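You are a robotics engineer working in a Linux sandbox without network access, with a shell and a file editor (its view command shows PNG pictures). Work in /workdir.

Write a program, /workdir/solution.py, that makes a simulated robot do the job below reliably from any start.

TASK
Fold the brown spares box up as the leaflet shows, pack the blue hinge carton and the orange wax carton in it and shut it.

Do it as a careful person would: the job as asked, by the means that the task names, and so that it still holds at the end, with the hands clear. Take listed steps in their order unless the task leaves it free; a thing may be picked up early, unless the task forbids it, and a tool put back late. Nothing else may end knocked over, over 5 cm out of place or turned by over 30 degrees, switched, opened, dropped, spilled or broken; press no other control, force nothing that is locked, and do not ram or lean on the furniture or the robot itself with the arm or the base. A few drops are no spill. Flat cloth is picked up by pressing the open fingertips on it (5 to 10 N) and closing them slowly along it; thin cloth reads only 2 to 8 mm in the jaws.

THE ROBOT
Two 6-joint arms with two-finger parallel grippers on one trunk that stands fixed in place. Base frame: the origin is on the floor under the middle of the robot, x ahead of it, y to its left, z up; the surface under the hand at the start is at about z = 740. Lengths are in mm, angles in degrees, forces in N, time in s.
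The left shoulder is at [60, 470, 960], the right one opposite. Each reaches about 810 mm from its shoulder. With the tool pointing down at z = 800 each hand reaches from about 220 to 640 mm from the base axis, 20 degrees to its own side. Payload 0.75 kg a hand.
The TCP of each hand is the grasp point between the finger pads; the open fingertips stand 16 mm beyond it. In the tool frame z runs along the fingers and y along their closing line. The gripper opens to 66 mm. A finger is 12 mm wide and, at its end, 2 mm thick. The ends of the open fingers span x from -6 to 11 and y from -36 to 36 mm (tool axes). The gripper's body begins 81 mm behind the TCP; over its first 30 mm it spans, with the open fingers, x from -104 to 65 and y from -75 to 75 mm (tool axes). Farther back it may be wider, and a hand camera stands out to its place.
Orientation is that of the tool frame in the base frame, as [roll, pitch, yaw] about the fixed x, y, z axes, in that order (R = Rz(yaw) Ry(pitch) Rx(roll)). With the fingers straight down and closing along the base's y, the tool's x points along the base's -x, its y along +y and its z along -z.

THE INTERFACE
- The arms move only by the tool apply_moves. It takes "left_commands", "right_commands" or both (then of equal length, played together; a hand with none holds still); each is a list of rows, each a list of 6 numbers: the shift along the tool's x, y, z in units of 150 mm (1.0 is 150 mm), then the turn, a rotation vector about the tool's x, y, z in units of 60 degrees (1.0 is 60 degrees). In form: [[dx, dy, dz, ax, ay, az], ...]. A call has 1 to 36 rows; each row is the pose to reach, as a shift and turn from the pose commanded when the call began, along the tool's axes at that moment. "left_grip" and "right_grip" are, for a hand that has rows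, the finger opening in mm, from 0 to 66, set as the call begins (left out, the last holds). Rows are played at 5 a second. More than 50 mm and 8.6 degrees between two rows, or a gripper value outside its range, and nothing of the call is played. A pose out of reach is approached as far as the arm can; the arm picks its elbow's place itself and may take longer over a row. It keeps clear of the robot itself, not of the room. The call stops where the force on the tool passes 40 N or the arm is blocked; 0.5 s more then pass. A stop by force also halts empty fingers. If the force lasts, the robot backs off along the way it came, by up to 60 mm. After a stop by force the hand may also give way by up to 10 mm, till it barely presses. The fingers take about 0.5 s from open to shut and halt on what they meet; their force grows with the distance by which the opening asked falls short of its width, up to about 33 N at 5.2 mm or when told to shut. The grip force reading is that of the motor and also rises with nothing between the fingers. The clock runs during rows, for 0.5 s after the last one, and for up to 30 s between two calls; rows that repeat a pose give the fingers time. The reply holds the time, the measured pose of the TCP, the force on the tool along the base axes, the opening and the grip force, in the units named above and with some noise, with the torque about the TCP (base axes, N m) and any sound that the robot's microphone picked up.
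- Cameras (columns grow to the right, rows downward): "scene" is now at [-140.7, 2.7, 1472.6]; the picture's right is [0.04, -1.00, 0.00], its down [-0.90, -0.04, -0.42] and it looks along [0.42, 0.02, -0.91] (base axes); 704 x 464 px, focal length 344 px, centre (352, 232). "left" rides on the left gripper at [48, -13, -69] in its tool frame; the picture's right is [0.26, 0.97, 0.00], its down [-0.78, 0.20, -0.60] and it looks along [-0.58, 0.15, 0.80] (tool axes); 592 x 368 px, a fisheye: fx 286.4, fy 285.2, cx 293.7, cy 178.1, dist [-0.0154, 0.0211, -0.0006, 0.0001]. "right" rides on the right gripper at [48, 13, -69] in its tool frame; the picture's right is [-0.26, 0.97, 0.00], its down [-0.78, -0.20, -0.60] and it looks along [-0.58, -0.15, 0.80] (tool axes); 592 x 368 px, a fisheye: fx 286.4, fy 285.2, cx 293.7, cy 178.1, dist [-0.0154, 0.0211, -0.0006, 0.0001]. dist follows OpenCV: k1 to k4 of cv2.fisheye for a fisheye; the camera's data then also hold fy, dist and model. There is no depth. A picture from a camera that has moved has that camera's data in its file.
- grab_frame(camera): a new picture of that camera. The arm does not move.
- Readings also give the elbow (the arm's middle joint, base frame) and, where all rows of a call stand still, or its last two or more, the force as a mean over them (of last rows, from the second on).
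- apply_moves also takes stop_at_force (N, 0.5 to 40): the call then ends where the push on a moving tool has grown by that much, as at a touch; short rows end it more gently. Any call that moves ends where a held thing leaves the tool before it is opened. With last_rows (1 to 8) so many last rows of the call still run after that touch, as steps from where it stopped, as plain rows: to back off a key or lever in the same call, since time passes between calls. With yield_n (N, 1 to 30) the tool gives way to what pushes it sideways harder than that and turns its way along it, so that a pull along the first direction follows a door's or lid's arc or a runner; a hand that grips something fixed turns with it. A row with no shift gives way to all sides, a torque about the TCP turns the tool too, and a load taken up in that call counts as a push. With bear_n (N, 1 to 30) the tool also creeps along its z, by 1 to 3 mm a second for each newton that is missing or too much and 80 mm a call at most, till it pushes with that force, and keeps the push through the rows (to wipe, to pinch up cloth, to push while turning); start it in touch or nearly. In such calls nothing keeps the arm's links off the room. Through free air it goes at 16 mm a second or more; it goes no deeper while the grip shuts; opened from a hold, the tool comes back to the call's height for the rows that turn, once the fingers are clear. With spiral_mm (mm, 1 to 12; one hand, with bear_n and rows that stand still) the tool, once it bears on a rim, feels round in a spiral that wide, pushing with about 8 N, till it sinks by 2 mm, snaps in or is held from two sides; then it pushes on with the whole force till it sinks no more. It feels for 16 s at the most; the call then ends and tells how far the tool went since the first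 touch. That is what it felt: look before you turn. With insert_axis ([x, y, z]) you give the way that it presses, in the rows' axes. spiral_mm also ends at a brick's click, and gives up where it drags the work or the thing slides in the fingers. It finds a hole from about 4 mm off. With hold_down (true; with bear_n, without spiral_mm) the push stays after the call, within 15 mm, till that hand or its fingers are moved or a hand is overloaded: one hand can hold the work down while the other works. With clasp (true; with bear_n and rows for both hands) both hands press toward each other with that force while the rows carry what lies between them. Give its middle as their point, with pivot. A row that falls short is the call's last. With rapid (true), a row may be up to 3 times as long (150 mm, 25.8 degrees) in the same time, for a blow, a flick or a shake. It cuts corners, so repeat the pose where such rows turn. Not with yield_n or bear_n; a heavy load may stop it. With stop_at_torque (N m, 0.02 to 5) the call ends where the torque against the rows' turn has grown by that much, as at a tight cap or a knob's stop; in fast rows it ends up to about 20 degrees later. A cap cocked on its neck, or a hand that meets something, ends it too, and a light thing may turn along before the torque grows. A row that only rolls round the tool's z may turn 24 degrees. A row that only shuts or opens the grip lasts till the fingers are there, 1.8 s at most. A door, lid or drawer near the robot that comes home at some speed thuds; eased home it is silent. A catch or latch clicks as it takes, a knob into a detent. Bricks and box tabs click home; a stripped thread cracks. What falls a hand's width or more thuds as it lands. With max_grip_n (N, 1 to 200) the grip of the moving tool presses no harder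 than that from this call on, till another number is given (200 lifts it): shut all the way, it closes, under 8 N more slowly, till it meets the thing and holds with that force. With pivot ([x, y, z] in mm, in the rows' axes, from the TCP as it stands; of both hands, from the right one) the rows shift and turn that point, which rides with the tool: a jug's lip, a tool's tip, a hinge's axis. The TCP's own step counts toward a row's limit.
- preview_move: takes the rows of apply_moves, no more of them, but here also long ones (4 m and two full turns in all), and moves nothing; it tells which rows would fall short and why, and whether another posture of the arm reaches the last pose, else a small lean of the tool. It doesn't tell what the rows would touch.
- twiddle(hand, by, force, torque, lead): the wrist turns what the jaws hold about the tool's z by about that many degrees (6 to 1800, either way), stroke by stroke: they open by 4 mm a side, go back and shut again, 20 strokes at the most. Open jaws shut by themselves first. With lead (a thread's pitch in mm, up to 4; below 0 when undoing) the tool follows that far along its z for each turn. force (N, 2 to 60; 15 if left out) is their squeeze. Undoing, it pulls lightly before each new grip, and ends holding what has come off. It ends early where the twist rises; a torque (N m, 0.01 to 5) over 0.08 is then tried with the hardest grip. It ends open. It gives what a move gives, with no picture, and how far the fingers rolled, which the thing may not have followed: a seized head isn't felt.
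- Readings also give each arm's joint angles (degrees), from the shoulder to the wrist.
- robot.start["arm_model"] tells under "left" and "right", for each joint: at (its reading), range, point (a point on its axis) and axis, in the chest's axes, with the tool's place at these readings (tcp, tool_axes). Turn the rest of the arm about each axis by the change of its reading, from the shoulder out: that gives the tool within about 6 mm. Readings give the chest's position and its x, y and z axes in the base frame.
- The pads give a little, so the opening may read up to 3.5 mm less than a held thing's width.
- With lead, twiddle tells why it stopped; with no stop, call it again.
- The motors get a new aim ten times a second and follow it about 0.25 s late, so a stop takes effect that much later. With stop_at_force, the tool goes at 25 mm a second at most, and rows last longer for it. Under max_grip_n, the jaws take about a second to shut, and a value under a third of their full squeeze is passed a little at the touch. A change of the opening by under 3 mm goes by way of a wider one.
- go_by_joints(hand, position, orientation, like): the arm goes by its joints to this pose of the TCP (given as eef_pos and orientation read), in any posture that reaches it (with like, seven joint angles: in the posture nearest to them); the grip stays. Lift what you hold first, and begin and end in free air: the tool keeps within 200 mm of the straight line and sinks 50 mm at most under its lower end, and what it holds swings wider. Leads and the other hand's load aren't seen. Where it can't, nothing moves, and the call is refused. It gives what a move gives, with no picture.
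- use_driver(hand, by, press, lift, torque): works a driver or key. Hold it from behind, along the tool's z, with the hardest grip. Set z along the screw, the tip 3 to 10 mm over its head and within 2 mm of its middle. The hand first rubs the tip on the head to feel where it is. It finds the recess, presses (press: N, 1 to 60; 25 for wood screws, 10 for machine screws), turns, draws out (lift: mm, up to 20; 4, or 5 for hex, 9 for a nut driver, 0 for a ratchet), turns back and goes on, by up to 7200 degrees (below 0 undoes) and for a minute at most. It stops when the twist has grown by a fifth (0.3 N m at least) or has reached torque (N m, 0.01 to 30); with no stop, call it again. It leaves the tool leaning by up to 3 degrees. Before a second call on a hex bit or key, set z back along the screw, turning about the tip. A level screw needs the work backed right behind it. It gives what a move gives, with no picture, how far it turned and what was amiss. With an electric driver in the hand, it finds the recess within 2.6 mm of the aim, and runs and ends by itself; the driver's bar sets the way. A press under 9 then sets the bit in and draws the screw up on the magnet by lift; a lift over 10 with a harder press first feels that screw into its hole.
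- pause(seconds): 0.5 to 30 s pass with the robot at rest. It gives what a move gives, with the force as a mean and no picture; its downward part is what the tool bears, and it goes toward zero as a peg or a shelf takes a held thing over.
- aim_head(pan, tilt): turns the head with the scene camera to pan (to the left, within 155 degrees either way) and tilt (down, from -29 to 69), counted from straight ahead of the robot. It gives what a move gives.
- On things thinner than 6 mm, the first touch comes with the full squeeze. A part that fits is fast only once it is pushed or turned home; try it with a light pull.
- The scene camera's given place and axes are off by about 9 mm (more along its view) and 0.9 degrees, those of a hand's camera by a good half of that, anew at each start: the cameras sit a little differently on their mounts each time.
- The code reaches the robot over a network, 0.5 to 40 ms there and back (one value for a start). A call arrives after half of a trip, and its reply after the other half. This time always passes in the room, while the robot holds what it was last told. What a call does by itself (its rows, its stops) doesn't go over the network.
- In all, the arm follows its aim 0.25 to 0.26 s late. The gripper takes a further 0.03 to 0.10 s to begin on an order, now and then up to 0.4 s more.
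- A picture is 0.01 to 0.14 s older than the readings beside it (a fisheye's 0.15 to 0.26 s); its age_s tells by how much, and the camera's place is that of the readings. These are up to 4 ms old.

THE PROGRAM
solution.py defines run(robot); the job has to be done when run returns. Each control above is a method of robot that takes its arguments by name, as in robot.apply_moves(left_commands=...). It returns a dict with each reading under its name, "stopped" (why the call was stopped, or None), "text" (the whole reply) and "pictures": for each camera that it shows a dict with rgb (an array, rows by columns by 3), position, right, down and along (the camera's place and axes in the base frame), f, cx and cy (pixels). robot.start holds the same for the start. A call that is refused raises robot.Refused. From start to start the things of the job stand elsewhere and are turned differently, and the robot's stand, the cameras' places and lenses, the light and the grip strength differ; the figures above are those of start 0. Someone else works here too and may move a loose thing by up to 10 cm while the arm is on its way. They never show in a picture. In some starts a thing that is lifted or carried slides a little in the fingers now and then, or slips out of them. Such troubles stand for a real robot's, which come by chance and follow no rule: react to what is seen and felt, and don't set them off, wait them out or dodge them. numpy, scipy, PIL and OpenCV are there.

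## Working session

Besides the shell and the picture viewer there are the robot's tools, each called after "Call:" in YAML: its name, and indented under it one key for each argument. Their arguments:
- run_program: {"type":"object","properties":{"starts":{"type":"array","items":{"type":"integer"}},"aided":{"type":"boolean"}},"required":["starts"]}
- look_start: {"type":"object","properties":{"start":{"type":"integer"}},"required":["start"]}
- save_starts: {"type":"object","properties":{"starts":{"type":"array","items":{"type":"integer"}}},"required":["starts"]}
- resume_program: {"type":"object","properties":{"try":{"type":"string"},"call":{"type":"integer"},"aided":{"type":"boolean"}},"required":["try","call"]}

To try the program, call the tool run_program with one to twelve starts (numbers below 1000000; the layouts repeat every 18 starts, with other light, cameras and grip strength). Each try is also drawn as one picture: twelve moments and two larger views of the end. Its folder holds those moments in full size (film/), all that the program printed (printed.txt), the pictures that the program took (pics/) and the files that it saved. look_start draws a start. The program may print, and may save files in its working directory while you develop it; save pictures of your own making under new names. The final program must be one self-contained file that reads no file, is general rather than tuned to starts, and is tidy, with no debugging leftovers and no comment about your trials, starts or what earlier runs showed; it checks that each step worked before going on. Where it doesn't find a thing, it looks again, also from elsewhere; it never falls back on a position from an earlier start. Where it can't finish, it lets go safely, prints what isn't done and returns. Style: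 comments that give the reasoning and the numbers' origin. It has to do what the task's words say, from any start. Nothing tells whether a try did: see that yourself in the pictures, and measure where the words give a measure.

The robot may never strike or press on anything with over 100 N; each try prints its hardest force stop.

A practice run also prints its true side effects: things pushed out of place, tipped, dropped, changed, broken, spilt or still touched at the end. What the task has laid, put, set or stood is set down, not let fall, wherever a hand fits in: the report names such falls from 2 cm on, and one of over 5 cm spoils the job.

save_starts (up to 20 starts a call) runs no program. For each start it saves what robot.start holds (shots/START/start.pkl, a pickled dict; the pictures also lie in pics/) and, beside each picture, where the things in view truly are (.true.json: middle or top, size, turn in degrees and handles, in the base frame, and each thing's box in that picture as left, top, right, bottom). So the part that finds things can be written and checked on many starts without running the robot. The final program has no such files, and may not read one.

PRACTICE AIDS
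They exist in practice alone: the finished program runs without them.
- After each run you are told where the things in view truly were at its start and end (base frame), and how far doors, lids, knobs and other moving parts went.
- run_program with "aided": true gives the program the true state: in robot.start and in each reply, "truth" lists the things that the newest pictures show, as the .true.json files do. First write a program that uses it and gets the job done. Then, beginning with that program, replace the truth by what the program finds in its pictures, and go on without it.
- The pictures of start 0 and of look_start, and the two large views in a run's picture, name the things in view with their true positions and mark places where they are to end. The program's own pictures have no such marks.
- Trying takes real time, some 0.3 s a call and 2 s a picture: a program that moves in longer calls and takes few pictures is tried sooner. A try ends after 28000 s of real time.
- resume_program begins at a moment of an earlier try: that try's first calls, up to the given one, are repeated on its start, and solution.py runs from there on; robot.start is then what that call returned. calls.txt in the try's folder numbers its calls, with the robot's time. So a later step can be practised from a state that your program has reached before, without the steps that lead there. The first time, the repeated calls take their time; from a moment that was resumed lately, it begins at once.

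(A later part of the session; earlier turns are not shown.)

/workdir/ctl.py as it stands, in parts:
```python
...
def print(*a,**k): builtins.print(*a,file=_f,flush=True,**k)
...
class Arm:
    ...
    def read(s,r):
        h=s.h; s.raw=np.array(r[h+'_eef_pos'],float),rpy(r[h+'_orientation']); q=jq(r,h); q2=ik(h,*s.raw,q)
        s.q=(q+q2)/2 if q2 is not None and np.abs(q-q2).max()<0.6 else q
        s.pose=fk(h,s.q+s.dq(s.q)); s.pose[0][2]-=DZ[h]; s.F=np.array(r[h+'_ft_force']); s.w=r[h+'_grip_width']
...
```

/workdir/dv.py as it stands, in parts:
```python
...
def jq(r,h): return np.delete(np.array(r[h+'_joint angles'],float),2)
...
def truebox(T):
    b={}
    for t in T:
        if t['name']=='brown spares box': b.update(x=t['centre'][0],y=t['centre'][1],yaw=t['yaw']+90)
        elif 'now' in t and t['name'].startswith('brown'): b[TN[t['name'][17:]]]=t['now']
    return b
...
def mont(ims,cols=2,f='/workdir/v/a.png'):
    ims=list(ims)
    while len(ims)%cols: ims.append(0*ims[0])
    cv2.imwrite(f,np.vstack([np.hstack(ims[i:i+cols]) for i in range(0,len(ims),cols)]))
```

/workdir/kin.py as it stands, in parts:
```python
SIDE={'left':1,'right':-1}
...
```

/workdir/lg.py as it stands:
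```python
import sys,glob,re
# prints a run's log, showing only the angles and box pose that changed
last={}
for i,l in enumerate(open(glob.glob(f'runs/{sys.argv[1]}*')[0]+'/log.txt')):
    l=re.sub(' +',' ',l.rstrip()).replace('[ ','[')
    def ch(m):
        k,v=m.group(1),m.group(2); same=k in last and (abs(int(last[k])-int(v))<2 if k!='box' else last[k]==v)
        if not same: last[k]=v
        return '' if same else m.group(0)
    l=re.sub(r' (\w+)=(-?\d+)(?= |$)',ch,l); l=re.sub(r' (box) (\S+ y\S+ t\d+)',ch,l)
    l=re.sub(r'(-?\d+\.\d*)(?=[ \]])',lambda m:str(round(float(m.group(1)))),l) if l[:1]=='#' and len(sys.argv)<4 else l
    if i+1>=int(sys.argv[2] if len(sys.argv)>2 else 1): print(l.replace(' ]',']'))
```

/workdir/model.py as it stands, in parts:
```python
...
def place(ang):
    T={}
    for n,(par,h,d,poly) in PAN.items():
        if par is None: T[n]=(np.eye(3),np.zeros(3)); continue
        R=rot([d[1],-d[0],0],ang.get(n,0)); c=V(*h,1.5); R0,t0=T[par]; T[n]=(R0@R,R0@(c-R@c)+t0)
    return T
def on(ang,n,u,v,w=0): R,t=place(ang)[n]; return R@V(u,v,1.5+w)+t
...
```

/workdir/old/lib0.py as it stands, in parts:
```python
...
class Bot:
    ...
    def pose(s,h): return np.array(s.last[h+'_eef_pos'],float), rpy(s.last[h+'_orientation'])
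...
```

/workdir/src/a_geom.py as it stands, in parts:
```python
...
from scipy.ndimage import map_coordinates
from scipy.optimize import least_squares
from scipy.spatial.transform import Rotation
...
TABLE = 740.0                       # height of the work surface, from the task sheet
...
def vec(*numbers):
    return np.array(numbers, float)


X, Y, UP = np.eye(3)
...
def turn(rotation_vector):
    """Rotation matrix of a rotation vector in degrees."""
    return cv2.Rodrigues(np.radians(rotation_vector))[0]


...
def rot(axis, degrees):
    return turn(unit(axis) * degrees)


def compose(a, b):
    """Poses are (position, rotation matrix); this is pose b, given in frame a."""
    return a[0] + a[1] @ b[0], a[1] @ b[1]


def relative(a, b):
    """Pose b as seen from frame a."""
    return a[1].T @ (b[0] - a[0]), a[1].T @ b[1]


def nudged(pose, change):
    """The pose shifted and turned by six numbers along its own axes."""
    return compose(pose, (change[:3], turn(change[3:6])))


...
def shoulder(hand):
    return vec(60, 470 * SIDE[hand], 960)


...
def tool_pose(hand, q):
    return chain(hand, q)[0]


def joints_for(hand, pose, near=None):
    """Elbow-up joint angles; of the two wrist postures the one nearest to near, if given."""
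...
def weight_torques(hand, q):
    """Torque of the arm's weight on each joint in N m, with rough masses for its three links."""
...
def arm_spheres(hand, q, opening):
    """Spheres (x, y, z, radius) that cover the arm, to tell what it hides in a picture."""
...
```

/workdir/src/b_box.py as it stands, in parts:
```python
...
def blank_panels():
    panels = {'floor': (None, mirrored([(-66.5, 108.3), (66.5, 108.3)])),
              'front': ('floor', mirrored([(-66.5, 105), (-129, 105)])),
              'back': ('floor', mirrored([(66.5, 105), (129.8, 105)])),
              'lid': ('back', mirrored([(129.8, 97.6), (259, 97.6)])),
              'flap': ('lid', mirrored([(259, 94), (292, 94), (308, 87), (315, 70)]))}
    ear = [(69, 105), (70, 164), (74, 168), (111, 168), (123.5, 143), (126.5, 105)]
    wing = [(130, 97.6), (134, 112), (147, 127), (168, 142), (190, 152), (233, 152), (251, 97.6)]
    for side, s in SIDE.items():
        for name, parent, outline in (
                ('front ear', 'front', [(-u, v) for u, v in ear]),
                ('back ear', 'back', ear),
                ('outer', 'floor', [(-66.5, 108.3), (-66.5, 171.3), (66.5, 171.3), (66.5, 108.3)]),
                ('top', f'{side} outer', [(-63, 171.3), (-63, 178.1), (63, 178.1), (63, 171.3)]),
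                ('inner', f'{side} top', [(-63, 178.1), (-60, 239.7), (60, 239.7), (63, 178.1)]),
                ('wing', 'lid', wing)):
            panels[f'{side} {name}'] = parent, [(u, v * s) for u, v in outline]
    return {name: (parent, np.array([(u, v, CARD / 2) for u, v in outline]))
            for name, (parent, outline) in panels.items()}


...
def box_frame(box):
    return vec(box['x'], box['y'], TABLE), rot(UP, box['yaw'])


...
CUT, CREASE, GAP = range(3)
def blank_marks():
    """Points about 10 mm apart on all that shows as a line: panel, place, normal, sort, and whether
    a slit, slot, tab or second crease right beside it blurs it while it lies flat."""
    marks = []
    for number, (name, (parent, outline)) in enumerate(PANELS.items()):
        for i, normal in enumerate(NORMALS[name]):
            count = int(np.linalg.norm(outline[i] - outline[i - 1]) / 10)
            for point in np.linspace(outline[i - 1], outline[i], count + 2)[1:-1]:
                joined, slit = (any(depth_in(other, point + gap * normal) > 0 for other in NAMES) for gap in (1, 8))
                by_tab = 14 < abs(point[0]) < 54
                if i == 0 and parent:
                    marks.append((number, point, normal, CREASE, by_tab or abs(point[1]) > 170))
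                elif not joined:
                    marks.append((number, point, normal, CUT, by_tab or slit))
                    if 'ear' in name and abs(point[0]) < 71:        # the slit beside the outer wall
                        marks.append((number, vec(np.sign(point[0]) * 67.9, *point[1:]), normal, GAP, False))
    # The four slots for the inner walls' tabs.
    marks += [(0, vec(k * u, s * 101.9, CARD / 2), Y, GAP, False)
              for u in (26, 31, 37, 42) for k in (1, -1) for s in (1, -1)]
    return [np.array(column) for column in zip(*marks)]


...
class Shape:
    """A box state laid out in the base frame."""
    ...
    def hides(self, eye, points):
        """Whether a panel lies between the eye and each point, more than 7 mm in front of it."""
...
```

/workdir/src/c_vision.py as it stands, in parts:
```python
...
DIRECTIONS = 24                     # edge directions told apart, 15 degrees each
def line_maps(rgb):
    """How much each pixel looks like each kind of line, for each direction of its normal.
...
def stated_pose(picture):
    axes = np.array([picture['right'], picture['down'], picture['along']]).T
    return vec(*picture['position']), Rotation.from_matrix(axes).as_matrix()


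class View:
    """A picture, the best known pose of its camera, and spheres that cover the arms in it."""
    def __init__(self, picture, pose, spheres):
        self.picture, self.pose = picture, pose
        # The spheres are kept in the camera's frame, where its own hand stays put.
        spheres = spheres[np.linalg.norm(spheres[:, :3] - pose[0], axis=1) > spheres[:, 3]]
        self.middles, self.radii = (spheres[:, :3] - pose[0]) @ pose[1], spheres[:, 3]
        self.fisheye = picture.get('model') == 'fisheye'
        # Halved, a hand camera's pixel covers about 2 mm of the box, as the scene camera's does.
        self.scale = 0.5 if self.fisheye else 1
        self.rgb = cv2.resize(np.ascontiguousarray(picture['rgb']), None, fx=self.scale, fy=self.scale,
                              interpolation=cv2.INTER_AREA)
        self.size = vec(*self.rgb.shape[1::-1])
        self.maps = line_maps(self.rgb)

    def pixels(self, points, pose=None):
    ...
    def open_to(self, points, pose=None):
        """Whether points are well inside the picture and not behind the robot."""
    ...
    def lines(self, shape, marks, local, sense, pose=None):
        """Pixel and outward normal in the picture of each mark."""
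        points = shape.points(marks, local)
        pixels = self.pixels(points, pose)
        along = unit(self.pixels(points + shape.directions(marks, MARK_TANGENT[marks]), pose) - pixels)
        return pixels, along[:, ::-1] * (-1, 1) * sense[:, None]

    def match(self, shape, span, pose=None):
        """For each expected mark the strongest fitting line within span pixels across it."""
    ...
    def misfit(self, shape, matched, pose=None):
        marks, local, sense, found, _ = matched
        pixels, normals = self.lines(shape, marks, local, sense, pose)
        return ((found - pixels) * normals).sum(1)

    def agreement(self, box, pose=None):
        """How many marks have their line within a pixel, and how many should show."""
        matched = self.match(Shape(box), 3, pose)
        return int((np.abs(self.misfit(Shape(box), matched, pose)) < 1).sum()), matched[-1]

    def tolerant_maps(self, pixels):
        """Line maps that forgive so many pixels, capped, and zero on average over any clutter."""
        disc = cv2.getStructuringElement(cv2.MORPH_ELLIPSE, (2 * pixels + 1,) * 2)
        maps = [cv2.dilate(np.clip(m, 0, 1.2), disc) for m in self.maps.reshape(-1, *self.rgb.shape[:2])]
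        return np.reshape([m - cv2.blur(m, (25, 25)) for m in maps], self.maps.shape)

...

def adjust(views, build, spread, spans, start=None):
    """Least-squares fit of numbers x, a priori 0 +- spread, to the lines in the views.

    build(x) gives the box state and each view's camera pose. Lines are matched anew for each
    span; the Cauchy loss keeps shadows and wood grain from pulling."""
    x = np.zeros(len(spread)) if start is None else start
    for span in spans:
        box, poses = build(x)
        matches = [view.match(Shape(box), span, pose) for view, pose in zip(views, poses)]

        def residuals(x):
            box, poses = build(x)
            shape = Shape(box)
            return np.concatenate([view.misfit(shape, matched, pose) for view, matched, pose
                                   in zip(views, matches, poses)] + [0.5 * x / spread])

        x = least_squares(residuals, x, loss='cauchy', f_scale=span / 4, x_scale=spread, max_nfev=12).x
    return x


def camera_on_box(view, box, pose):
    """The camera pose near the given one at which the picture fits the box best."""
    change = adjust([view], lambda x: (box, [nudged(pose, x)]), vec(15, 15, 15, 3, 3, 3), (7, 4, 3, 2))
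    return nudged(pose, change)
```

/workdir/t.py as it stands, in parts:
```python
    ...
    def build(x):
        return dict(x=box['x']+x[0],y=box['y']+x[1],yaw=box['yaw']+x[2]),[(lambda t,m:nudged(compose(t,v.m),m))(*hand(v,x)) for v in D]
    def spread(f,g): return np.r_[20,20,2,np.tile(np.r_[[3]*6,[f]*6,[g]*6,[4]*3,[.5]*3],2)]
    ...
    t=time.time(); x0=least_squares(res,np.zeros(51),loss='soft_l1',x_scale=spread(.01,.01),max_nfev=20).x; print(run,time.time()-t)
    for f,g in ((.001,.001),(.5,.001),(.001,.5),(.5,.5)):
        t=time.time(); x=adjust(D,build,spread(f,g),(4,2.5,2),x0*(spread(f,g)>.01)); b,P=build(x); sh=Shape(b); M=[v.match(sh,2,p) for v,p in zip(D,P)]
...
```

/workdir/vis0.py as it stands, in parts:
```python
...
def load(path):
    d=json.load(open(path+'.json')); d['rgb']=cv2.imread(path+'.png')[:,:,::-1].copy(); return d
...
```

```bash
cd /workdir && python3 - <<'E'
s=open('src/b_box.py').read()
s=s.replace("(129.8, 105)","(129.4, 105)").replace("[(129.8, 97.6), (259, 97.6)]","[(129.4, 97.2), (259.3, 97.2)]").replace("[(259, 94), (292, 94), (308, 87), (315, 70)]","[(259.3, 93.7), (292, 93.7), (309, 87), (316.5, 70)]")
s=s.replace("[(130, 97.6), (134, 112), (147, 127), (168, 142), (190, 152), (233, 152), (251, 97.6)]","[(130.5, 97.2), (135, 111), (148, 126.5), (168, 142), (190, 151.7), (234, 151.7), (252, 97.2)]")
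s=s.replace("""    ear = [(69, 105), (70, 164), (74, 168), (111, 168), (123.5, 143), (126.5, 105)]
""","""    ear = [(69.3, 105), (70, 164), (74, 168), (111, 168), (124, 143), (127, 105)]
""").replace("[(-u, v) for u, v in ear]","[(-1.6 - u, v) for u, v in ear]").replace("[(-63, 178.1), (-60, 239.7),","[(-64.7, 178.1), (-61.7, 239.7),").replace("[(-63, 171.3), (-63, 178.1),","[(-64.7, 171.3), (-64.7, 178.1),").replace("[(-66.5, 108.3), (-66.5, 171.3),","[(-68, 108.3), (-68, 171.3),")
s=s.replace("""abs(point[0]) < 71:        # the slit beside the outer wall
                        marks.append((number, vec(np.sign(point[0]) * 67.9, *point[1:]), normal, GAP, False))""","""abs(point[0]) < 73:        # the slit beside the outer wall
                        marks.append((number, point + 1.5 * normal, normal, GAP, False))""")
open('src/b_box.py','w').write(s)
s=open('t.py').read()
a=s.index("    for f,g in"); b=s.index("    E=[]")
s=s[:a]+'''    for fix in (0,1):
      for f in (.001,.3):
        sp=spread(f,.001); xs=x0*(sp>.01)
        if fix: sp[:3]=.001; box=dict(x=303.7,y=30,yaw=-3.35); xs[:3]=0; xs[3:6]=-1.1,-.9,.45; xs[27:30]=1.45,.8,-.5
        x=adjust(D,build,sp,(4,2.5,2),xs); b,P=build(x); sh=Shape(b); M=[v.match(sh,2,p) for v,p in zip(D,P)]
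        e=np.concatenate([v.misfit(sh,m,p) for v,m,p in zip(D,M,P)])
        print(f,vec(*b.values()),len(e),np.median(abs(e)).round(3),np.log1p((e/.5)**2).mean().round(4))
        for h,a in (('left',x[3:27]),('right',x[27:])):
            q=joints_for(h,(vec(350,100*SIDE[h],760),np.diag([-1.,1,-1]))); print('   ',a[:6],a[6:12],a[18:],tool_pose(h,q+a[:6]+a[6:12]*weight_torques(h,q))[0]-tool_pose(h,q)[0])
'''
open('t3.py','w').write(s)
E
time python3 t3.py
```

```text
008_start3 2.874413013458252
0.001 [303.83  25.14  -3.69] 4702 0.188 0.2742
    [-0.73 -0.07 -0.04  3.18 -0.33  1.14] [-0. -0. -0.  0.  0.  0.] [-3.1   0.71 -6.04 -0.42 -0.27 -0.21] [-0.78 -3.    0.92]
    [ 1.1  -0.24  0.33 -4.62  0.5  -0.89] [ 0.    0.02 -0.   -0.    0.    0.  ] [-0.45 -2.22 -2.4  -0.11 -0.21 -0.07] [ 0.77 -4.68 -0.2 ]
0.3 [304.    25.05  -3.69] 4709 0.187 0.2734
    [-0.75  0.   -0.06  3.2  -0.28  1.15] [ 0.   -0.01 -0.01  0.07  0.05 -0.  ] [-3.12  0.62 -5.89 -0.42 -0.27 -0.2 ] [-0.63 -3.09  1.05]
    [ 1.08 -0.25  0.38 -4.62  0.5  -0.92] [-0.    0.02 -0.02 -0.06  0.01 -0.  ] [-0.47 -2.14 -2.52 -0.1  -0.21 -0.07] [ 0.9  -4.82 -0.35]
0.001 [303.7   30.    -3.35] 4706 0.236 0.3798
    [-1.07 -0.5   0.9   3.16 -0.56  0.62] [ 0. -0. -0.  0. -0. -0.] [-3.2   0.29 -6.96 -0.59 -0.06 -0.53] [-1.1   1.93  0.65]
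    [ 1.4   0.03 -0.66 -4.63  0.77 -0.87] [-0.    0.04  0.   -0.    0.    0.  ] [-0.27 -1.73 -1.35  0.09 -0.25 -0.09] [1.42 0.15 0.02]
0.3 [303.7   30.    -3.35] 4702 0.232 0.3656
    [-1.11 -1.05  0.44  3.3  -0.5   0.84] [-0.    0.04  0.14  0.8  -0.03 -0.  ] [-2.83 -0.48 -5.42 -0.52 -0.17 -0.37] [-0.66  1.37  2.67]
    [ 1.44  0.75 -0.44 -4.71  0.57 -0.94] [ 0.   -0.03 -0.03 -0.69  0.26  0.  ] [-0.32 -0.78 -2.51  0.11 -0.28 -0.05] [ 0.95 -0.25 -1.54]
008_start21 2.997769832611084
0.001 [304.21  26.6   -3.6 ] 4344 0.18 0.2962
    [-0.87 -0.12 -0.03  3.25 -0.34  0.03] [ 0.  0. -0. -0. -0. -0.] [-7.07  0.19 -3.18 -0.15  0.12  0.05] [ 0.07 -2.57  1.3 ]
    [ 1.21  0.08  0.11 -4.74  0.57 -0.69] [ 0.  0.  0.  0. -0.  0.] [-0.77  3.44  7.02 -0.3  -0.21 -0.3 ] [ 0.74 -3.85 -0.74]
0.3 [303.97  26.34  -3.62] 4335 0.175 0.2901
    [-0.84 -0.16  0.14  3.25 -0.32  0.02] [ 0.    0.01 -0.06 -0.09  0.01  0.  ] [-7.17  0.25 -3.35 -0.16  0.14  0.04] [-0.2  -2.66  0.98]
    [ 1.22  0.12 -0.19 -4.74  0.53 -0.69] [ 0.   -0.01  0.11  0.04 -0.1   0.  ] [-0.82  3.37  6.99 -0.33 -0.2  -0.27] [ 0.65 -3.84 -0.54]
0.001 [303.7   30.    -3.35] 4342 0.208 0.3559
    [-1.06 -0.46  0.7   3.23 -0.54 -0.12] [-0.  0. -0.  0. -0. -0.] [-6.97 -0.1  -3.92 -0.27  0.15 -0.02] [-0.61  0.88  1.12]
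    [ 1.48  0.75 -0.43 -4.76  0.66 -0.54] [ 0.   -0.05  0.   -0.    0.    0.  ] [-0.95  3.9   7.69 -0.18 -0.14 -0.38] [ 0.51 -0.53 -0.77]
0.3 [303.7   30.    -3.35] 4339 0.21 0.3447
    [-1.1  -0.94  0.55  3.33 -0.49 -0.15] [ 0.    0.04  0.04  0.41 -0.08 -0.  ] [-6.97 -0.54 -3.11 -0.25  0.19 -0.05] [-0.3   0.65  2.07]
    [ 1.5   0.82 -0.7  -4.81  0.59 -0.5 ] [ 0.   -0.05  0.08 -0.33  0.11 -0.  ] [-1.01  4.24  7.16 -0.17 -0.11 -0.41] [ 0.58 -0.43 -1.21]
real	1m32.580s
user	1m46.653s
sys	0m0.994s
```

```bash
cd /workdir && cat > t3.py <<'E'
exec(open('dv.py').read()); np.set_printoptions(precision=2)
for run in sys.argv[1:]:
    L=pickle.load(open(f'runs/{run}/log.pkl','rb')); D=[]; box,F=pickle.load(open(f'/tmp/{run}.pkl','rb')); prev={}
    for (h,p,r,c),f in zip([l for l in L if l[1] is not None and l[0]!='scene'],F):
        v=View(p,stated_pose(p),np.vstack([arm_spheres(k,jq(r,k),r[k+'_grip_width']) for k in SIDE])); v.h,v.q,v.g,v.m,v.own,v.ag=f; D.append(v)
    box=dict(x=303.7,y=30,yaw=-3.35)
    for h in SIDE:
        W=[v for v in D if v.h==h]
        def hand(q,g,a):
            p,R=tool_pose(h,q+a[:6]+a[18:24]*g+a[24:30]*sin(q-vec(45,20,80,0,80,0))+a[30:36]*np.tanh(g/.05)); T=turn(a[15:18]); return shoulder(h)+T@(p-shoulder(h))+a[12:15],T@R
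        build=lambda a:(box,[nudged(compose(hand(v.q,v.g,a),v.m),a[6:12]) for v in W])
        x=np.zeros(36); x[:6]=[-1.07,-0.5,0.9,3.16,-0.56,0.62] if h=='left' else [1.4,0.03,-0.66,-4.63,0.77,-0.87]
        for name,(t,r,f,g,k) in dict(none=(0,0,0,0,0),shift=(5,0,0,0,0),tilt=(5,.5,0,0,0),flex=(5,0,.3,0,0),gain=(5,0,0,.5,0),back=(5,0,0,0,.3)).items():
            sp=np.r_[[3]*6,[4]*3,[.5]*3,[t]*3,r,r,0,[f]*6,[g]*6,0,0,0,k,k,0]; on=sp>0
            def full(y): a=np.zeros(36); a[on]=y; return a
            x=full(adjust(W,lambda y:build(full(y)),sp[on],(6,4,2.5,2) if name=='none' else (2.5,2),x[on])); b,P=build(x); sh=Shape(b)
            e=np.concatenate([v.misfit(sh,v.match(sh,2,p),p) for v,p in zip(W,P)])
            print(h,name,np.log1p((e/.5)**2).mean().round(3),x[:6],x[6:9],x[12:][on[12:]])
E
python3 t3.py 008_start3 > /tmp/a & python3 t3.py 008_start21 > /tmp/b; wait; cat /tmp/a /tmp/b
```

```text
left none 0.473 [-1.07 -0.28  0.52  3.19 -0.29  0.19] [-3.47 -0.37 -7.12] []
left shift 0.24 [-1.08 -0.18 -0.03  3.19 -0.27  1.17] [-3.1   0.9  -6.12] [-2.92  3.41 -1.05]
left tilt 0.236 [-1.09 -0.16 -0.04  3.17 -0.27  1.17] [-3.36  0.82 -5.99] [-2.68  3.74 -1.   -0.09  0.09]
left flex 0.239 [-1.08 -0.23  0.03  3.2  -0.25  1.17] [-3.13  0.93 -6.21] [-2.78  3.4  -1.34  0.    0.   -0.01  0.   -0.05  0.  ]
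left gain 0.239 [-1.08 -0.27  0.02  3.2  -0.25  1.16] [-3.07  0.88 -5.93] [-2.74  3.35 -1.27  0.03  0.05  0.02 -0.03  0.   -0.04]
left back 0.241 [-1.09 -0.19 -0.03  3.19 -0.29  1.16] [-3.1   0.92 -6.14] [-2.92  3.37 -1.13 -0.   -0.03]
right none 0.496 [ 1.41  0.17 -0.29 -4.68  0.49 -0.97] [-0.33 -1.3  -1.18] []
right shift 0.311 [ 1.44  0.07  0.22 -4.61  0.48 -0.92] [-0.4  -2.33 -2.3 ] [2.63 3.17 0.98]
right tilt 0.298 [ 1.47  0.36  0.17 -4.58  0.47 -0.85] [-0.74 -1.88 -2.61] [ 2.09  3.09  0.28  0.15 -0.3 ]
right flex 0.309 [ 1.42 -0.24  0.37 -4.62  0.5  -0.92] [-0.45 -2.14 -2.49] [ 2.62  3.48  0.03 -0.    0.02 -0.02 -0.06  0.02  0.  ]
right gain 0.309 [ 1.43 -0.04  0.31 -4.62  0.44 -0.91] [-0.44 -2.13 -2.47] [ 2.55  3.35  0.31 -0.06  0.02 -0.07  0.02 -0.08 -0.  ]
right back 0.309 [ 1.42  0.04  0.25 -4.61  0.49 -0.94] [-0.4  -2.36 -2.37] [ 2.63  3.5   0.76  0.01 -0.03]
left none 0.419 [-1.07 -0.29  0.4   3.25 -0.31 -0.23] [-7.02 -0.67 -3.93] []
left shift 0.264 [-1.08 -0.2  -0.03  3.27 -0.31  0.11] [-7.09  0.3  -3.13] [-2.26  2.74 -0.75]
left tilt 0.249 [-1.07  0.24 -0.11  3.25 -0.36  0.11] [-7.43  0.59 -3.38] [-2.28  3.55 -1.08 -0.37 -0.16]
left flex 0.252 [-1.07 -0.59  0.32  3.27 -0.26  0.09] [-7.2   0.83 -3.89] [-1.99  2.62 -2.58  0.    0.03 -0.08 -0.23 -0.17  0.  ]
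left gain 0.253 [-1.07 -0.08 -0.22  3.28 -0.26  0.07] [-7.17  0.57 -3.63] [-2.66  3.22 -0.82 -0.11  0.18  0.16  0.11  0.09 -0.  ]
left back 0.263 [-1.08 -0.22 -0.02  3.27 -0.38  0.11] [-7.09  0.37 -3.22] [-2.27  2.67 -0.97 -0.01 -0.09]
right none 0.423 [ 1.47  0.17 -0.19 -4.78  0.49 -0.56] [-1.07  4.02  7.95] []
right shift 0.33 [ 1.53  0.11  0.14 -4.72  0.51 -0.61] [-0.81  3.36  7.16] [2.25 1.92 0.56]
right tilt 0.304 [ 1.56  0.03  0.17 -4.68  0.54 -0.7 ] [-1.27  3.51  7.12] [ 1.82  2.39  0.39 -0.18 -0.17]
right flex 0.322 [ 1.56  0.39 -0.28 -4.73  0.46 -0.6 ] [-0.85  3.13  7.46] [ 2.31  1.73  1.38  0.   -0.02  0.11  0.08  0.03  0.  ]
right gain 0.321 [ 1.57  0.09  0.27 -4.73  0.46 -0.62] [-0.82  3.49  6.89] [ 2.62  2.08  0.04 -0.06 -0.23 -0.2  -0.04 -0.05 -0.01]
right back 0.321 [ 1.52  0.09  0.19 -4.72  0.51 -0.69] [-0.75  3.09  7.49] [2.35 2.19 1.04 0.05 0.  ]
```

```bash
cd /workdir && python3 - <<'E'
s=open('src/c_vision.py').read()
a=s.index('    def tolerant_maps'); b=s.index('def adjust')
s=s[:a]+'''    def lenient_maps(self, slack):
        """Line maps that forgive slack pixels; capped, and zero on average over any clutter."""
        if slack not in self.lenient:
            disc = cv2.getStructuringElement(cv2.MORPH_ELLIPSE, (2 * slack + 1,) * 2)
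            maps = [cv2.dilate(np.clip(m, 0, 1.2), disc) for m in self.maps.reshape(-1, *self.rgb.shape[:2])]
            self.lenient = {slack: np.reshape([m - cv2.blur(m, (25, 25)) for m in maps], self.maps.shape)}
        return self.lenient[slack]

    def scores(self, box, slack, shifts=np.zeros((1, 3)), panels=NAMES):
        """How well the picture supports these panels at each shift; a mark on nothing costs 0.1."""
        shape = Shape(box)
        expected = self.expected(shape)
        wanted = np.isin(NAMES, panels)[MARK_PANEL[expected[0]]]
        marks, local, kind, sense = (part[wanted] for part in expected)
        direction = direction_numbers(self.lines(shape, marks, local, sense)[1])
        pixels = self.pixels(shape.points(marks, local) + shifts[:, None])
        column, row = np.clip(pixels + 0.5, 0, self.size - 1).astype(int).transpose(2, 0, 1)
        return (self.lenient_maps(slack)[kind, direction, row, column] - 0.1).sum(1)


def direction_numbers(normals):
    return np.rint(np.arctan2(normals[:, 1], normals[:, 0]) / (2 * np.pi) * DIRECTIONS).astype(int) % DIRECTIONS


def search_place(views, box, reach, swing, panels=NAMES):
    """Try the box all over a square on the table and a range of yaws, coarsely and then finely."""
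    for reach, swing, step, slack in ((reach, swing, 8, 2), (9, 3, 3, 1)):
        grid = np.arange(-(reach // step), reach // step + 1) * step
        shifts = np.array([vec(x, y, 0) for x in grid for y in grid])
        # At the blank's rim, 230 mm out, a yaw step of step / 4 degrees is as long as a grid step.
        yaws = box['yaw'] + np.linspace(-swing, swing, 2 * int(np.ceil(4 * swing / step)) + 1)
        scores = np.array([sum(view.scores({**box, 'yaw': yaw}, slack, shifts, panels) for view in views)
                           for yaw in yaws])
        i, j = np.unravel_index(scores.argmax(), scores.shape)
        box = {**box, 'x': box['x'] + shifts[j, 0], 'y': box['y'] + shifts[j, 1], 'yaw': yaws[i]}
    return box


def search_fold(views, box, name):
    """Try one fold at all angles; each 10 degrees from the expected one needs one more mark's support."""
    expected = box.get(name, 0)
    angles = np.arange(-12, 125, 1.5 if name in ('back', 'lid') else 3)
    scores = [sum(view.scores({**box, name: angle}, 1)[0] for view in views) for angle in angles]
    return {**box, name: angles[np.argmax(scores - np.abs(angles - expected) / 20)]}


'''+s[b:]
s=s.replace("        self.maps = line_maps(self.rgb)\n","        self.maps, self.lenient = line_maps(self.rgb), {}\n")
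s+='''def track(views, box, unsure, reach, swing):
    """The box state that fits the views, given the expected one, and the share of marks that agree."""
    sure = []
    for name, (parent, _) in PANELS.items():
        if parent is None or parent in sure and name not in unsure:
            sure.append(name)
    box = search_place(views, box, reach, swing, sure)
    for name in unsure:
        box = search_fold(views, box, name)
    keys = ['x', 'y', 'yaw'] + [name for name in NAMES if name in box]

    def build(x):
        return {key: box[key] + change for key, change in zip(keys, x)}, [view.pose for view in views]

    box = build(adjust(views, build, np.full(len(keys), 3.), (4, 2.5, 2)))[0]
    agreeing, showing = np.sum([view.agreement(box) for view in views], 0)
    return box, agreeing / max(showing, 60)


# ----------------------------------------------------------------------------- finding the cartons

# Each carton's hand, its size, and the weights on log R, G, B that tell it from wood and board,
# with about half of its difference from them as the threshold.
CARTONS = {'blue hinge carton': ('left', vec(100, 52, 19), (-1, 0, 1), 0.95),
           'orange wax carton': ('right', vec(90, 45, 18), (1, -1, 0), 0.27)}
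CELL = 2.0                          # mm per cell of the top view


def find_carton(view, name, box, base=TABLE):
    """The carton's x, y and yaw if it lies flat at height base, and how well its outline fits (0 to 1).

    The picture is redrawn as a top view of the plane of the carton's top. There the carton
    covers its top face and its foot as seen through that plane."""
    _, size, weights, threshold = CARTONS[name]
    corner, top, eye = vec(170, -660), base + size[2], view.pose[0]
    cells = np.stack(np.meshgrid(np.arange(280), np.arange(660)), -1)
    points = np.dstack([corner + cells * CELL, np.full(cells.shape[:2], top)])
    colour = np.log(view.rgb + np.float32(5)) @ np.float32(weights)
    colour = cv2.remap(colour, view.pixels(points).astype(np.float32), None, cv2.INTER_LINEAR)
    sparse = points[::2, ::2].reshape(-1, 3)
    visible = (view.open_to(sparse) & ~Shape(box).hides(eye, sparse)).reshape(330, 140).repeat(2, 0).repeat(2, 1)
    near_box = visible & (np.linalg.norm(points - box_frame(box)[0], axis=-1) < 350)
    if not near_box.any():
        return None, 0
    mask = (visible & (colour > np.median(colour[near_box]) + threshold)).astype(np.uint8)
    mask = cv2.morphologyEx(mask, cv2.MORPH_CLOSE, np.ones((5, 5)))       # joins it up over the white print
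    face = np.array([(1, 1), (1, -1), (-1, -1), (-1, 1)]) * size[:2] / 2

    def filled(outline):
        hull = cv2.convexHull(np.rint(outline * 16).astype(np.int32))
        return (cv2.fillConvexPoly(np.zeros_like(mask), hull, 1, shift=4) > 0) & visible

    def mismatch(place, blob):
        upper = place[:2] + face @ rot(UP, place[2])[:2, :2].T
        lower = upper + (eye[:2] - upper) * size[2] / (eye[2] - base)
        model = filled((np.vstack([upper, lower]) - corner) / CELL)
        return 1 - np.count_nonzero(model & blob) / np.count_nonzero(model | blob)

    best = None, 0
    for contour in cv2.findContours(mask, cv2.RETR_EXTERNAL, cv2.CHAIN_APPROX_SIMPLE)[0]:
        blob = filled(contour[:, 0])
        if 0.55 < np.count_nonzero(blob) * CELL ** 2 / (size[0] * size[1]) < 2.5:
            start = min((vec(*points[blob].mean(0)[:2], yaw) for yaw in range(0, 180, 10)),
                        key=lambda place: mismatch(place, blob))
            fit = minimize(mismatch, start, args=(blob,), method='Nelder-Mead',
                           options={'initial_simplex': start + 8 * np.eye(4, 3), 'xatol': 0.3, 'fatol': 0.01})
            if 1 - fit.fun > best[1]:
                best = dict(zip(('x', 'y', 'yaw'), fit.x)), 1 - fit.fun
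    return best


'''
open('src/c_vision.py','w').write(s)
s=open('src/a_geom.py').read()
s=s.replace("import least_squares","import least_squares, minimize")
open('src/a_geom.py','w').write(s)
E
cat > t2.py <<'E'
exec(open('dv.py').read()); np.set_printoptions(precision=1)
for n in range(38):
    S=pickle.load(open(f'shots/{n}/start.pkl','rb')); T=json.load(open(f'shots/{n}/pics/000_scene.true.json'))['things']; tb=truebox(T); tb={k:tb[k] for k in ('x','y','yaw')}
    p=S['pictures']['scene']; v=View(p,stated_pose(p),np.vstack([arm_spheres(h,jq(S,h),66) for h in SIDE]))
    b=search_place([v],tb,40,3); v.pose=compose(box_frame(tb),relative(box_frame(b),camera_on_box(v,b,v.pose))); o=''
    for name in CARTONS:
        t0=time.time(); c,q=find_carton(v,name,tb); t=[t for t in T if t['name']==name]
        o+=f" {None if c is None or not t else vec(c['x']-t[0]['centre'][0],c['y']-t[0]['centre'][1],(c['yaw']-t[0]['yaw']+90)%180-90)} {q:.2f}"
    print(n,o,round(time.time()-t0,1))
E
python3 t2.py
```

```text
0  [-2.1 -1.7 -4.3] 0.85 [-0.5 -1.  -1.3] 0.96 0.1
1  [-4.8 -0.6  1.4] 0.82 [-0.8 -1.3  1.2] 0.96 0.1
2  [-3.1  0.9  2.5] 0.94 [-2.  -2.5 -0.8] 0.97 0.2
3  [-2.9  2.7 -3.7] 0.87 [ 1.7 -0.3 -1.9] 0.94 0.1
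4  [-5.  -3.8 -3.4] 0.74 [ 1.3 -1.  -0.4] 0.92 0.1
5  [ 1.4 -0.2  1.1] 0.86 [-4.1 -2.9 -1.4] 0.96 0.1
6  [ 2.4  0.4 -4.1] 0.84 [-5.4 -6.2 -0.7] 0.95 0.1
7  [-3.8 -0.7  1.8] 0.89 [-0.1  3.6 -0.8] 0.93 0.1
8  [-0.1  2.4  2. ] 0.90 [-1.3 -0.4  1.4] 0.95 0.1
9  [ 0.5  4.7 -3.1] 0.84 [-0.2  0.9  0.7] 0.96 0.2
10  [-0.1  0.9 -2.4] 0.89 [ 0.7 -0.5 -0.2] 0.96 0.1
11  [1.7 1.  1.7] 0.88 [-2.3 -2.1  0.8] 0.95 0.1
12  [ 2.8 -0.9 -8. ] 0.81 [-5.  -2.2  0.3] 0.97 0.1
13  [-1.6  1.3  5.2] 0.86 [-2.2 -0.5  1.7] 0.93 0.1
14  [1.8 0.6 4.6] 0.76 [-2.8  0.7  1.4] 0.93 0.1
15  [-5.5 -0.2  0.6] 0.87 [ 3.3 -2.1  1.2] 0.96 0.1
16  [-8.9 -6.3 17.9] 0.74 [2.8 0.6 0.8] 0.92 0.1
17  [-1.7  2.   2.8] 0.87 [-1.3 -0.9  3.5] 0.93 0.1
18  [-0.7 -2.2 -4.5] 0.77 [-1.3 -0.3  0.5] 0.95 0.1
19  [-4.5 -0.2  4.1] 0.84 [ 0.1 -0.6  2.1] 0.93 0.1
20  None 0.00 [-2.4 -3.  -2.4] 0.96 0.1
21  [-23.8  -2.7 -31.1] 0.52 [-0.8  1.3 -0.1] 0.91 0.1
22  [-3.   2.8 -0.8] 0.92 [-0.3  0.1  1.5] 0.94 0.1
23  [0.8 2.1 1.6] 0.88 [-4.  -2.   0.4] 0.96 0.1
24  [ 0.5 -1.2 -4.4] 0.89 [-2.6  0.5 -0.3] 0.97 0.1
25  [-5.9 -0.4  2.9] 0.87 [ 2.3  1.  -2.4] 0.90 0.1
26  [-2.1 -0.2  3.7] 0.85 [-2.1 -1.9  2. ] 0.93 0.1
27  [-1.4  2.4 -2.2] 0.88 [ 0.2  0.9 -1.3] 0.97 0.1
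28  [-5.3  1.8 -3.8] 0.78 [ 1.5 -1.5  1. ] 0.92 0.1
29  [-2.1  0.  -3.8] 0.82 [-3.9 -2.5 -0.3] 0.96 0.1
30  [ 2.5  0.8 -7.2] 0.84 [-3.2 -1.7  1.2] 0.93 0.1
31  [-2.7 -0.2  0.9] 0.86 [-0.  -2.6 -0.7] 0.94 0.1
32  [ 2.7 -0.4 -2.9] 0.86 [-2.1 -0.2  0.5] 0.94 0.1
33  [-4.8 -1.   0.9] 0.84 [ 2.4 -2.8 -0.1] 0.96 0.1
34  [-8.1  0.9  2.9] 0.91 [-1.2  1.   0.8] 0.93 0.1
35  [-3.4  0.   3.2] 0.89 [-1.3  0.1  0.3] 0.93 0.1
36  [-3.1 -2.6 -2.7] 0.75 [-1.   0.3 -0.3] 0.95 0.1
37  [-4.7 -1.3  2.8] 0.85 [-0.4 -0.5  2.2] 0.93 0.1
```

```bash
cd /workdir && cat > t.py <<'E'
exec(open('dv.py').read()); ims=[];im2=[]
for n in (1,4,16,21,36,2,20,12):
    S=pickle.load(open(f'shots/{n}/start.pkl','rb')); T=json.load(open(f'shots/{n}/pics/000_scene.true.json'))['things']
    t=[t for t in T if t['name'][:4]=='blue']
    if not t: continue
    x0,y0,x1,y1=t[0]['box']; cx,cy=max((x0+x1)//2,40),(y0+y1)//2; rgb=S['pictures']['scene']['rgb']; c=rgb[cy-35:cy+35,cx-40:cx+40]
    L=np.log(c+5.); d=L@[-1,0,1]; d-=np.median(d); print(n,np.percentile(d,[75,80,85,90,95]).round(2).tolist())
    ims.append(cv2.resize(c[:,:,::-1],None,fx=2,fy=2,interpolation=0)); im2.append(cv2.resize(cv2.applyColorMap(np.clip(d*128,0,255).astype('uint8'),cv2.COLORMAP_JET),None,fx=2,fy=2,interpolation=0))
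mont(ims+im2,len(ims))
E
python3 t.py
```

```text
1 [0.02, 0.03, 0.04, 0.55, 0.96]
4 [0.04, 0.17, 0.46, 0.73, 1.04]
16 [0.35, 0.36, 0.39, 0.47, 0.83]
21 [0.03, 0.04, 0.06, 0.12, 0.74]
36 [0.03, 0.05, 0.39, 0.76, 1.07]
2 [0.38, 0.39, 0.41, 0.51, 0.95]
20 [0.36, 0.37, 0.39, 0.43, 0.78]
12 [0.08, 0.09, 0.11, 0.34, 0.92]
```

View /workdir/v/a.png

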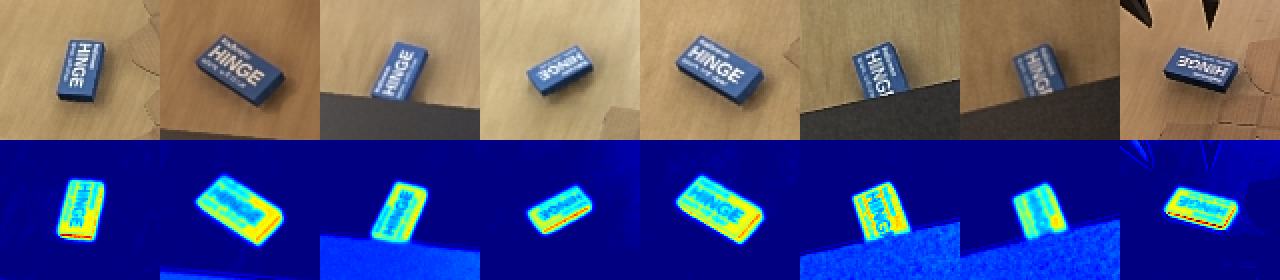

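```bash
cd /workdir && sed -i 's/(-1, 0, 1), 0.95)/(-1, 0, 1), 0.56)/' src/c_vision.py && python3 t2.py | awk '{printf "%s\n", $0}' | cut -c1-26 | paste - - - - && grep -h "NOTE\|STOP" runs/*/log.txt | sed 's/[0-9]\+/N/g' | cut -c1-200 | sort | uniq -c | sort -rn | head -20; python3 lg.py 047 | cut -c1-110 | head -50
```

```text
0  [ 0.5  0.4 -1.7] 0.96 [	1  [-1.1  1.8 -0.4] 0.94 [	2  [-0.8  1.9 -0.3] 0.98 [	3  [-1.6  1.9  1. ] 0.97 [
4  [-2.   0.7  0.2] 0.96 [	5  [ 2.3  0.4 -0.5] 0.97 [	6  [ 3.3  2.5 -1.1] 0.97 [	7  [-2.4  0.7  0.3] 0.97 [
8  [0.4 3.1 0.2] 0.98 [-1.	9  [-2.1  1.7  0.6] 0.96 [	10  [-0.6  2.   0.5] 0.96 	11  [ 1.6  0.6 -0.6] 0.96 
12  [ 3.1  0.3 -2. ] 0.92 	13  [0.4 2.7 0.6] 0.97 [-2	14  [2.9 2.8 0.1] 0.92 [-2	15  [-5.2 -0.6 -0.3] 0.96 
16  [-5.   1.5  2.2] 0.97 	17  [0.4 3.2 0.6] 0.96 [-1	18  [ 0.7  0.2 -1.4] 0.96 	19  [-1.3  0.9  0.7] 0.95 
20  [-2.4  1.5  1.4] 0.98 	21  [-3.3  2.7 -1.1] 0.94 	22  [-3.3  2.3  0.6] 0.98 	23  [ 1.9  0.7 -1.1] 0.96 
24  [ 0.2  1.1 -0.3] 0.97 	25  [-3.6  0.9  0.5] 0.96 	26  [ 0.6  2.8 -0.7] 0.95 	27  [-1.6  2.4  0. ] 0.98 
28  [-0.6  0.5 -1.3] 0.92 	29  [ 3.   0.6 -0.8] 0.95 	30  [ 2.  -0.7 -0.7] 0.94 	31  [-1.6  0.8  0.8] 0.95 
32  [1.2 0.7 0.3] 0.97 [-2	33  [-2.5  1.  -0.7] 0.96 	34  [-4.3  1.8  0.8] 0.98 	35  [-0.6  1.2  0.3] 0.97 
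36  [-0.5  0.6 -0.6] 0.94 	37  [-0.5  0.4 -0.1] 0.95 		
     49    NOTE stops so far N, the hardest at N N
      8 STOP stopped in row N (left hand): the force on the tool passed its limit at N N (the readings are from after the stop); the commanded pose is now the measured one
      8    NOTE stopped in row N (left hand) the force on the tool passed its limit at N N (the readings are from after the stop); the commanded pose is now the measured one
      5 STOP stopped in row N (right hand): the force on the tool passed its limit at N N (t
      3 STOP stopped in row N (right hand): the held thing left the tool; the commanded pose 
      3 STOP stopped in row N (left hand): the force on the tool passed its limit at N N (th
      3    NOTE right hand out of reach, approached as far as the arm can row N (row N: the arm would meet the robot's body; short by N.N mm and N.N degrees)
      2 STOP stopped in row N (right hand): the held thing left the tool; the comma
      2 STOP stopped in row N (right hand): the force on the tool changed by as much as was asked; the commanded pose now lies on the row's line, as far along as the tool got
      2 STOP stopped in row N (left hand): the held thing left the tool; the comman
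      2 STOP stopped in row N (left hand): the force on the tool changed by as much as was asked; the commanded pose now lies on the row's line, as far along as the tool got
      2    NOTE heard click, click
      1 STOP stopped in row N (right hand): the force on the tool passed its limit 
      1 STOP stopped in row N (left hand): the held thing left the tool; the commanded pose i
#192 shut L [0 116 19] e[6 11 -5] F[4 0 -12] w8 box 436,9,742 y2 t0 bw=86 fw=90 lbe=90 liw=110 low=90 lwt=70 r
#193 ease L [0 116 20] e[6 11 -4] F[0 6 -10] w9 box 436,8,743 y2 t1 liw=107 lwt=73
 NOTE heard click, click
#194 down L [0 115 3] e[6 10 -7] F[-3 8 8] w10 box 436,8,741 y2 t0 liw=98 lwt=83
#196 L [-5 104 90] e[1 -1 0] F[1 0 -6] w30 box 436,7,742 y2 t0 liw=96
#200 R [-66 -60 98] e[0 1 -1] F[2 2 -8] w30 box 435,8,741 y3 t0
#203 PIC scene
#207 carton L [396 452 5] e[-1 1 0] F[2 0 4] w51.6
#210 over L [1 38 77] e[-1 2 -1] F[-9 13 2] w51.6
#211 in L [2 37 7] e[0 1 -1] F[0 -1 3] w51.6
#212 open L [1 38 5] e[-1 2 -3] F[-6 9 2] w59.5
#213 out L [-23 35 111] e[0 -1 2] F[10 -15 -3] w59.5
#218 carton R [518 -290 2] e[1 -2 -3] F[-4 -1 5] w44.2
#222 over R [3 -39 79] e[1 -3 1] F[-11 -12 3] w44.2
#223 in R [3 -38 7] e[1 -2 -2] F[2 2 4] w44.2
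#224 open R [3 -38 6] e[1 -2 -2] F[0 -1 3] w52.3
#225 out R [-26 -35 108] e[-3 1 -1] F[12 14 -4] w52.3
#227 PIC scene
```

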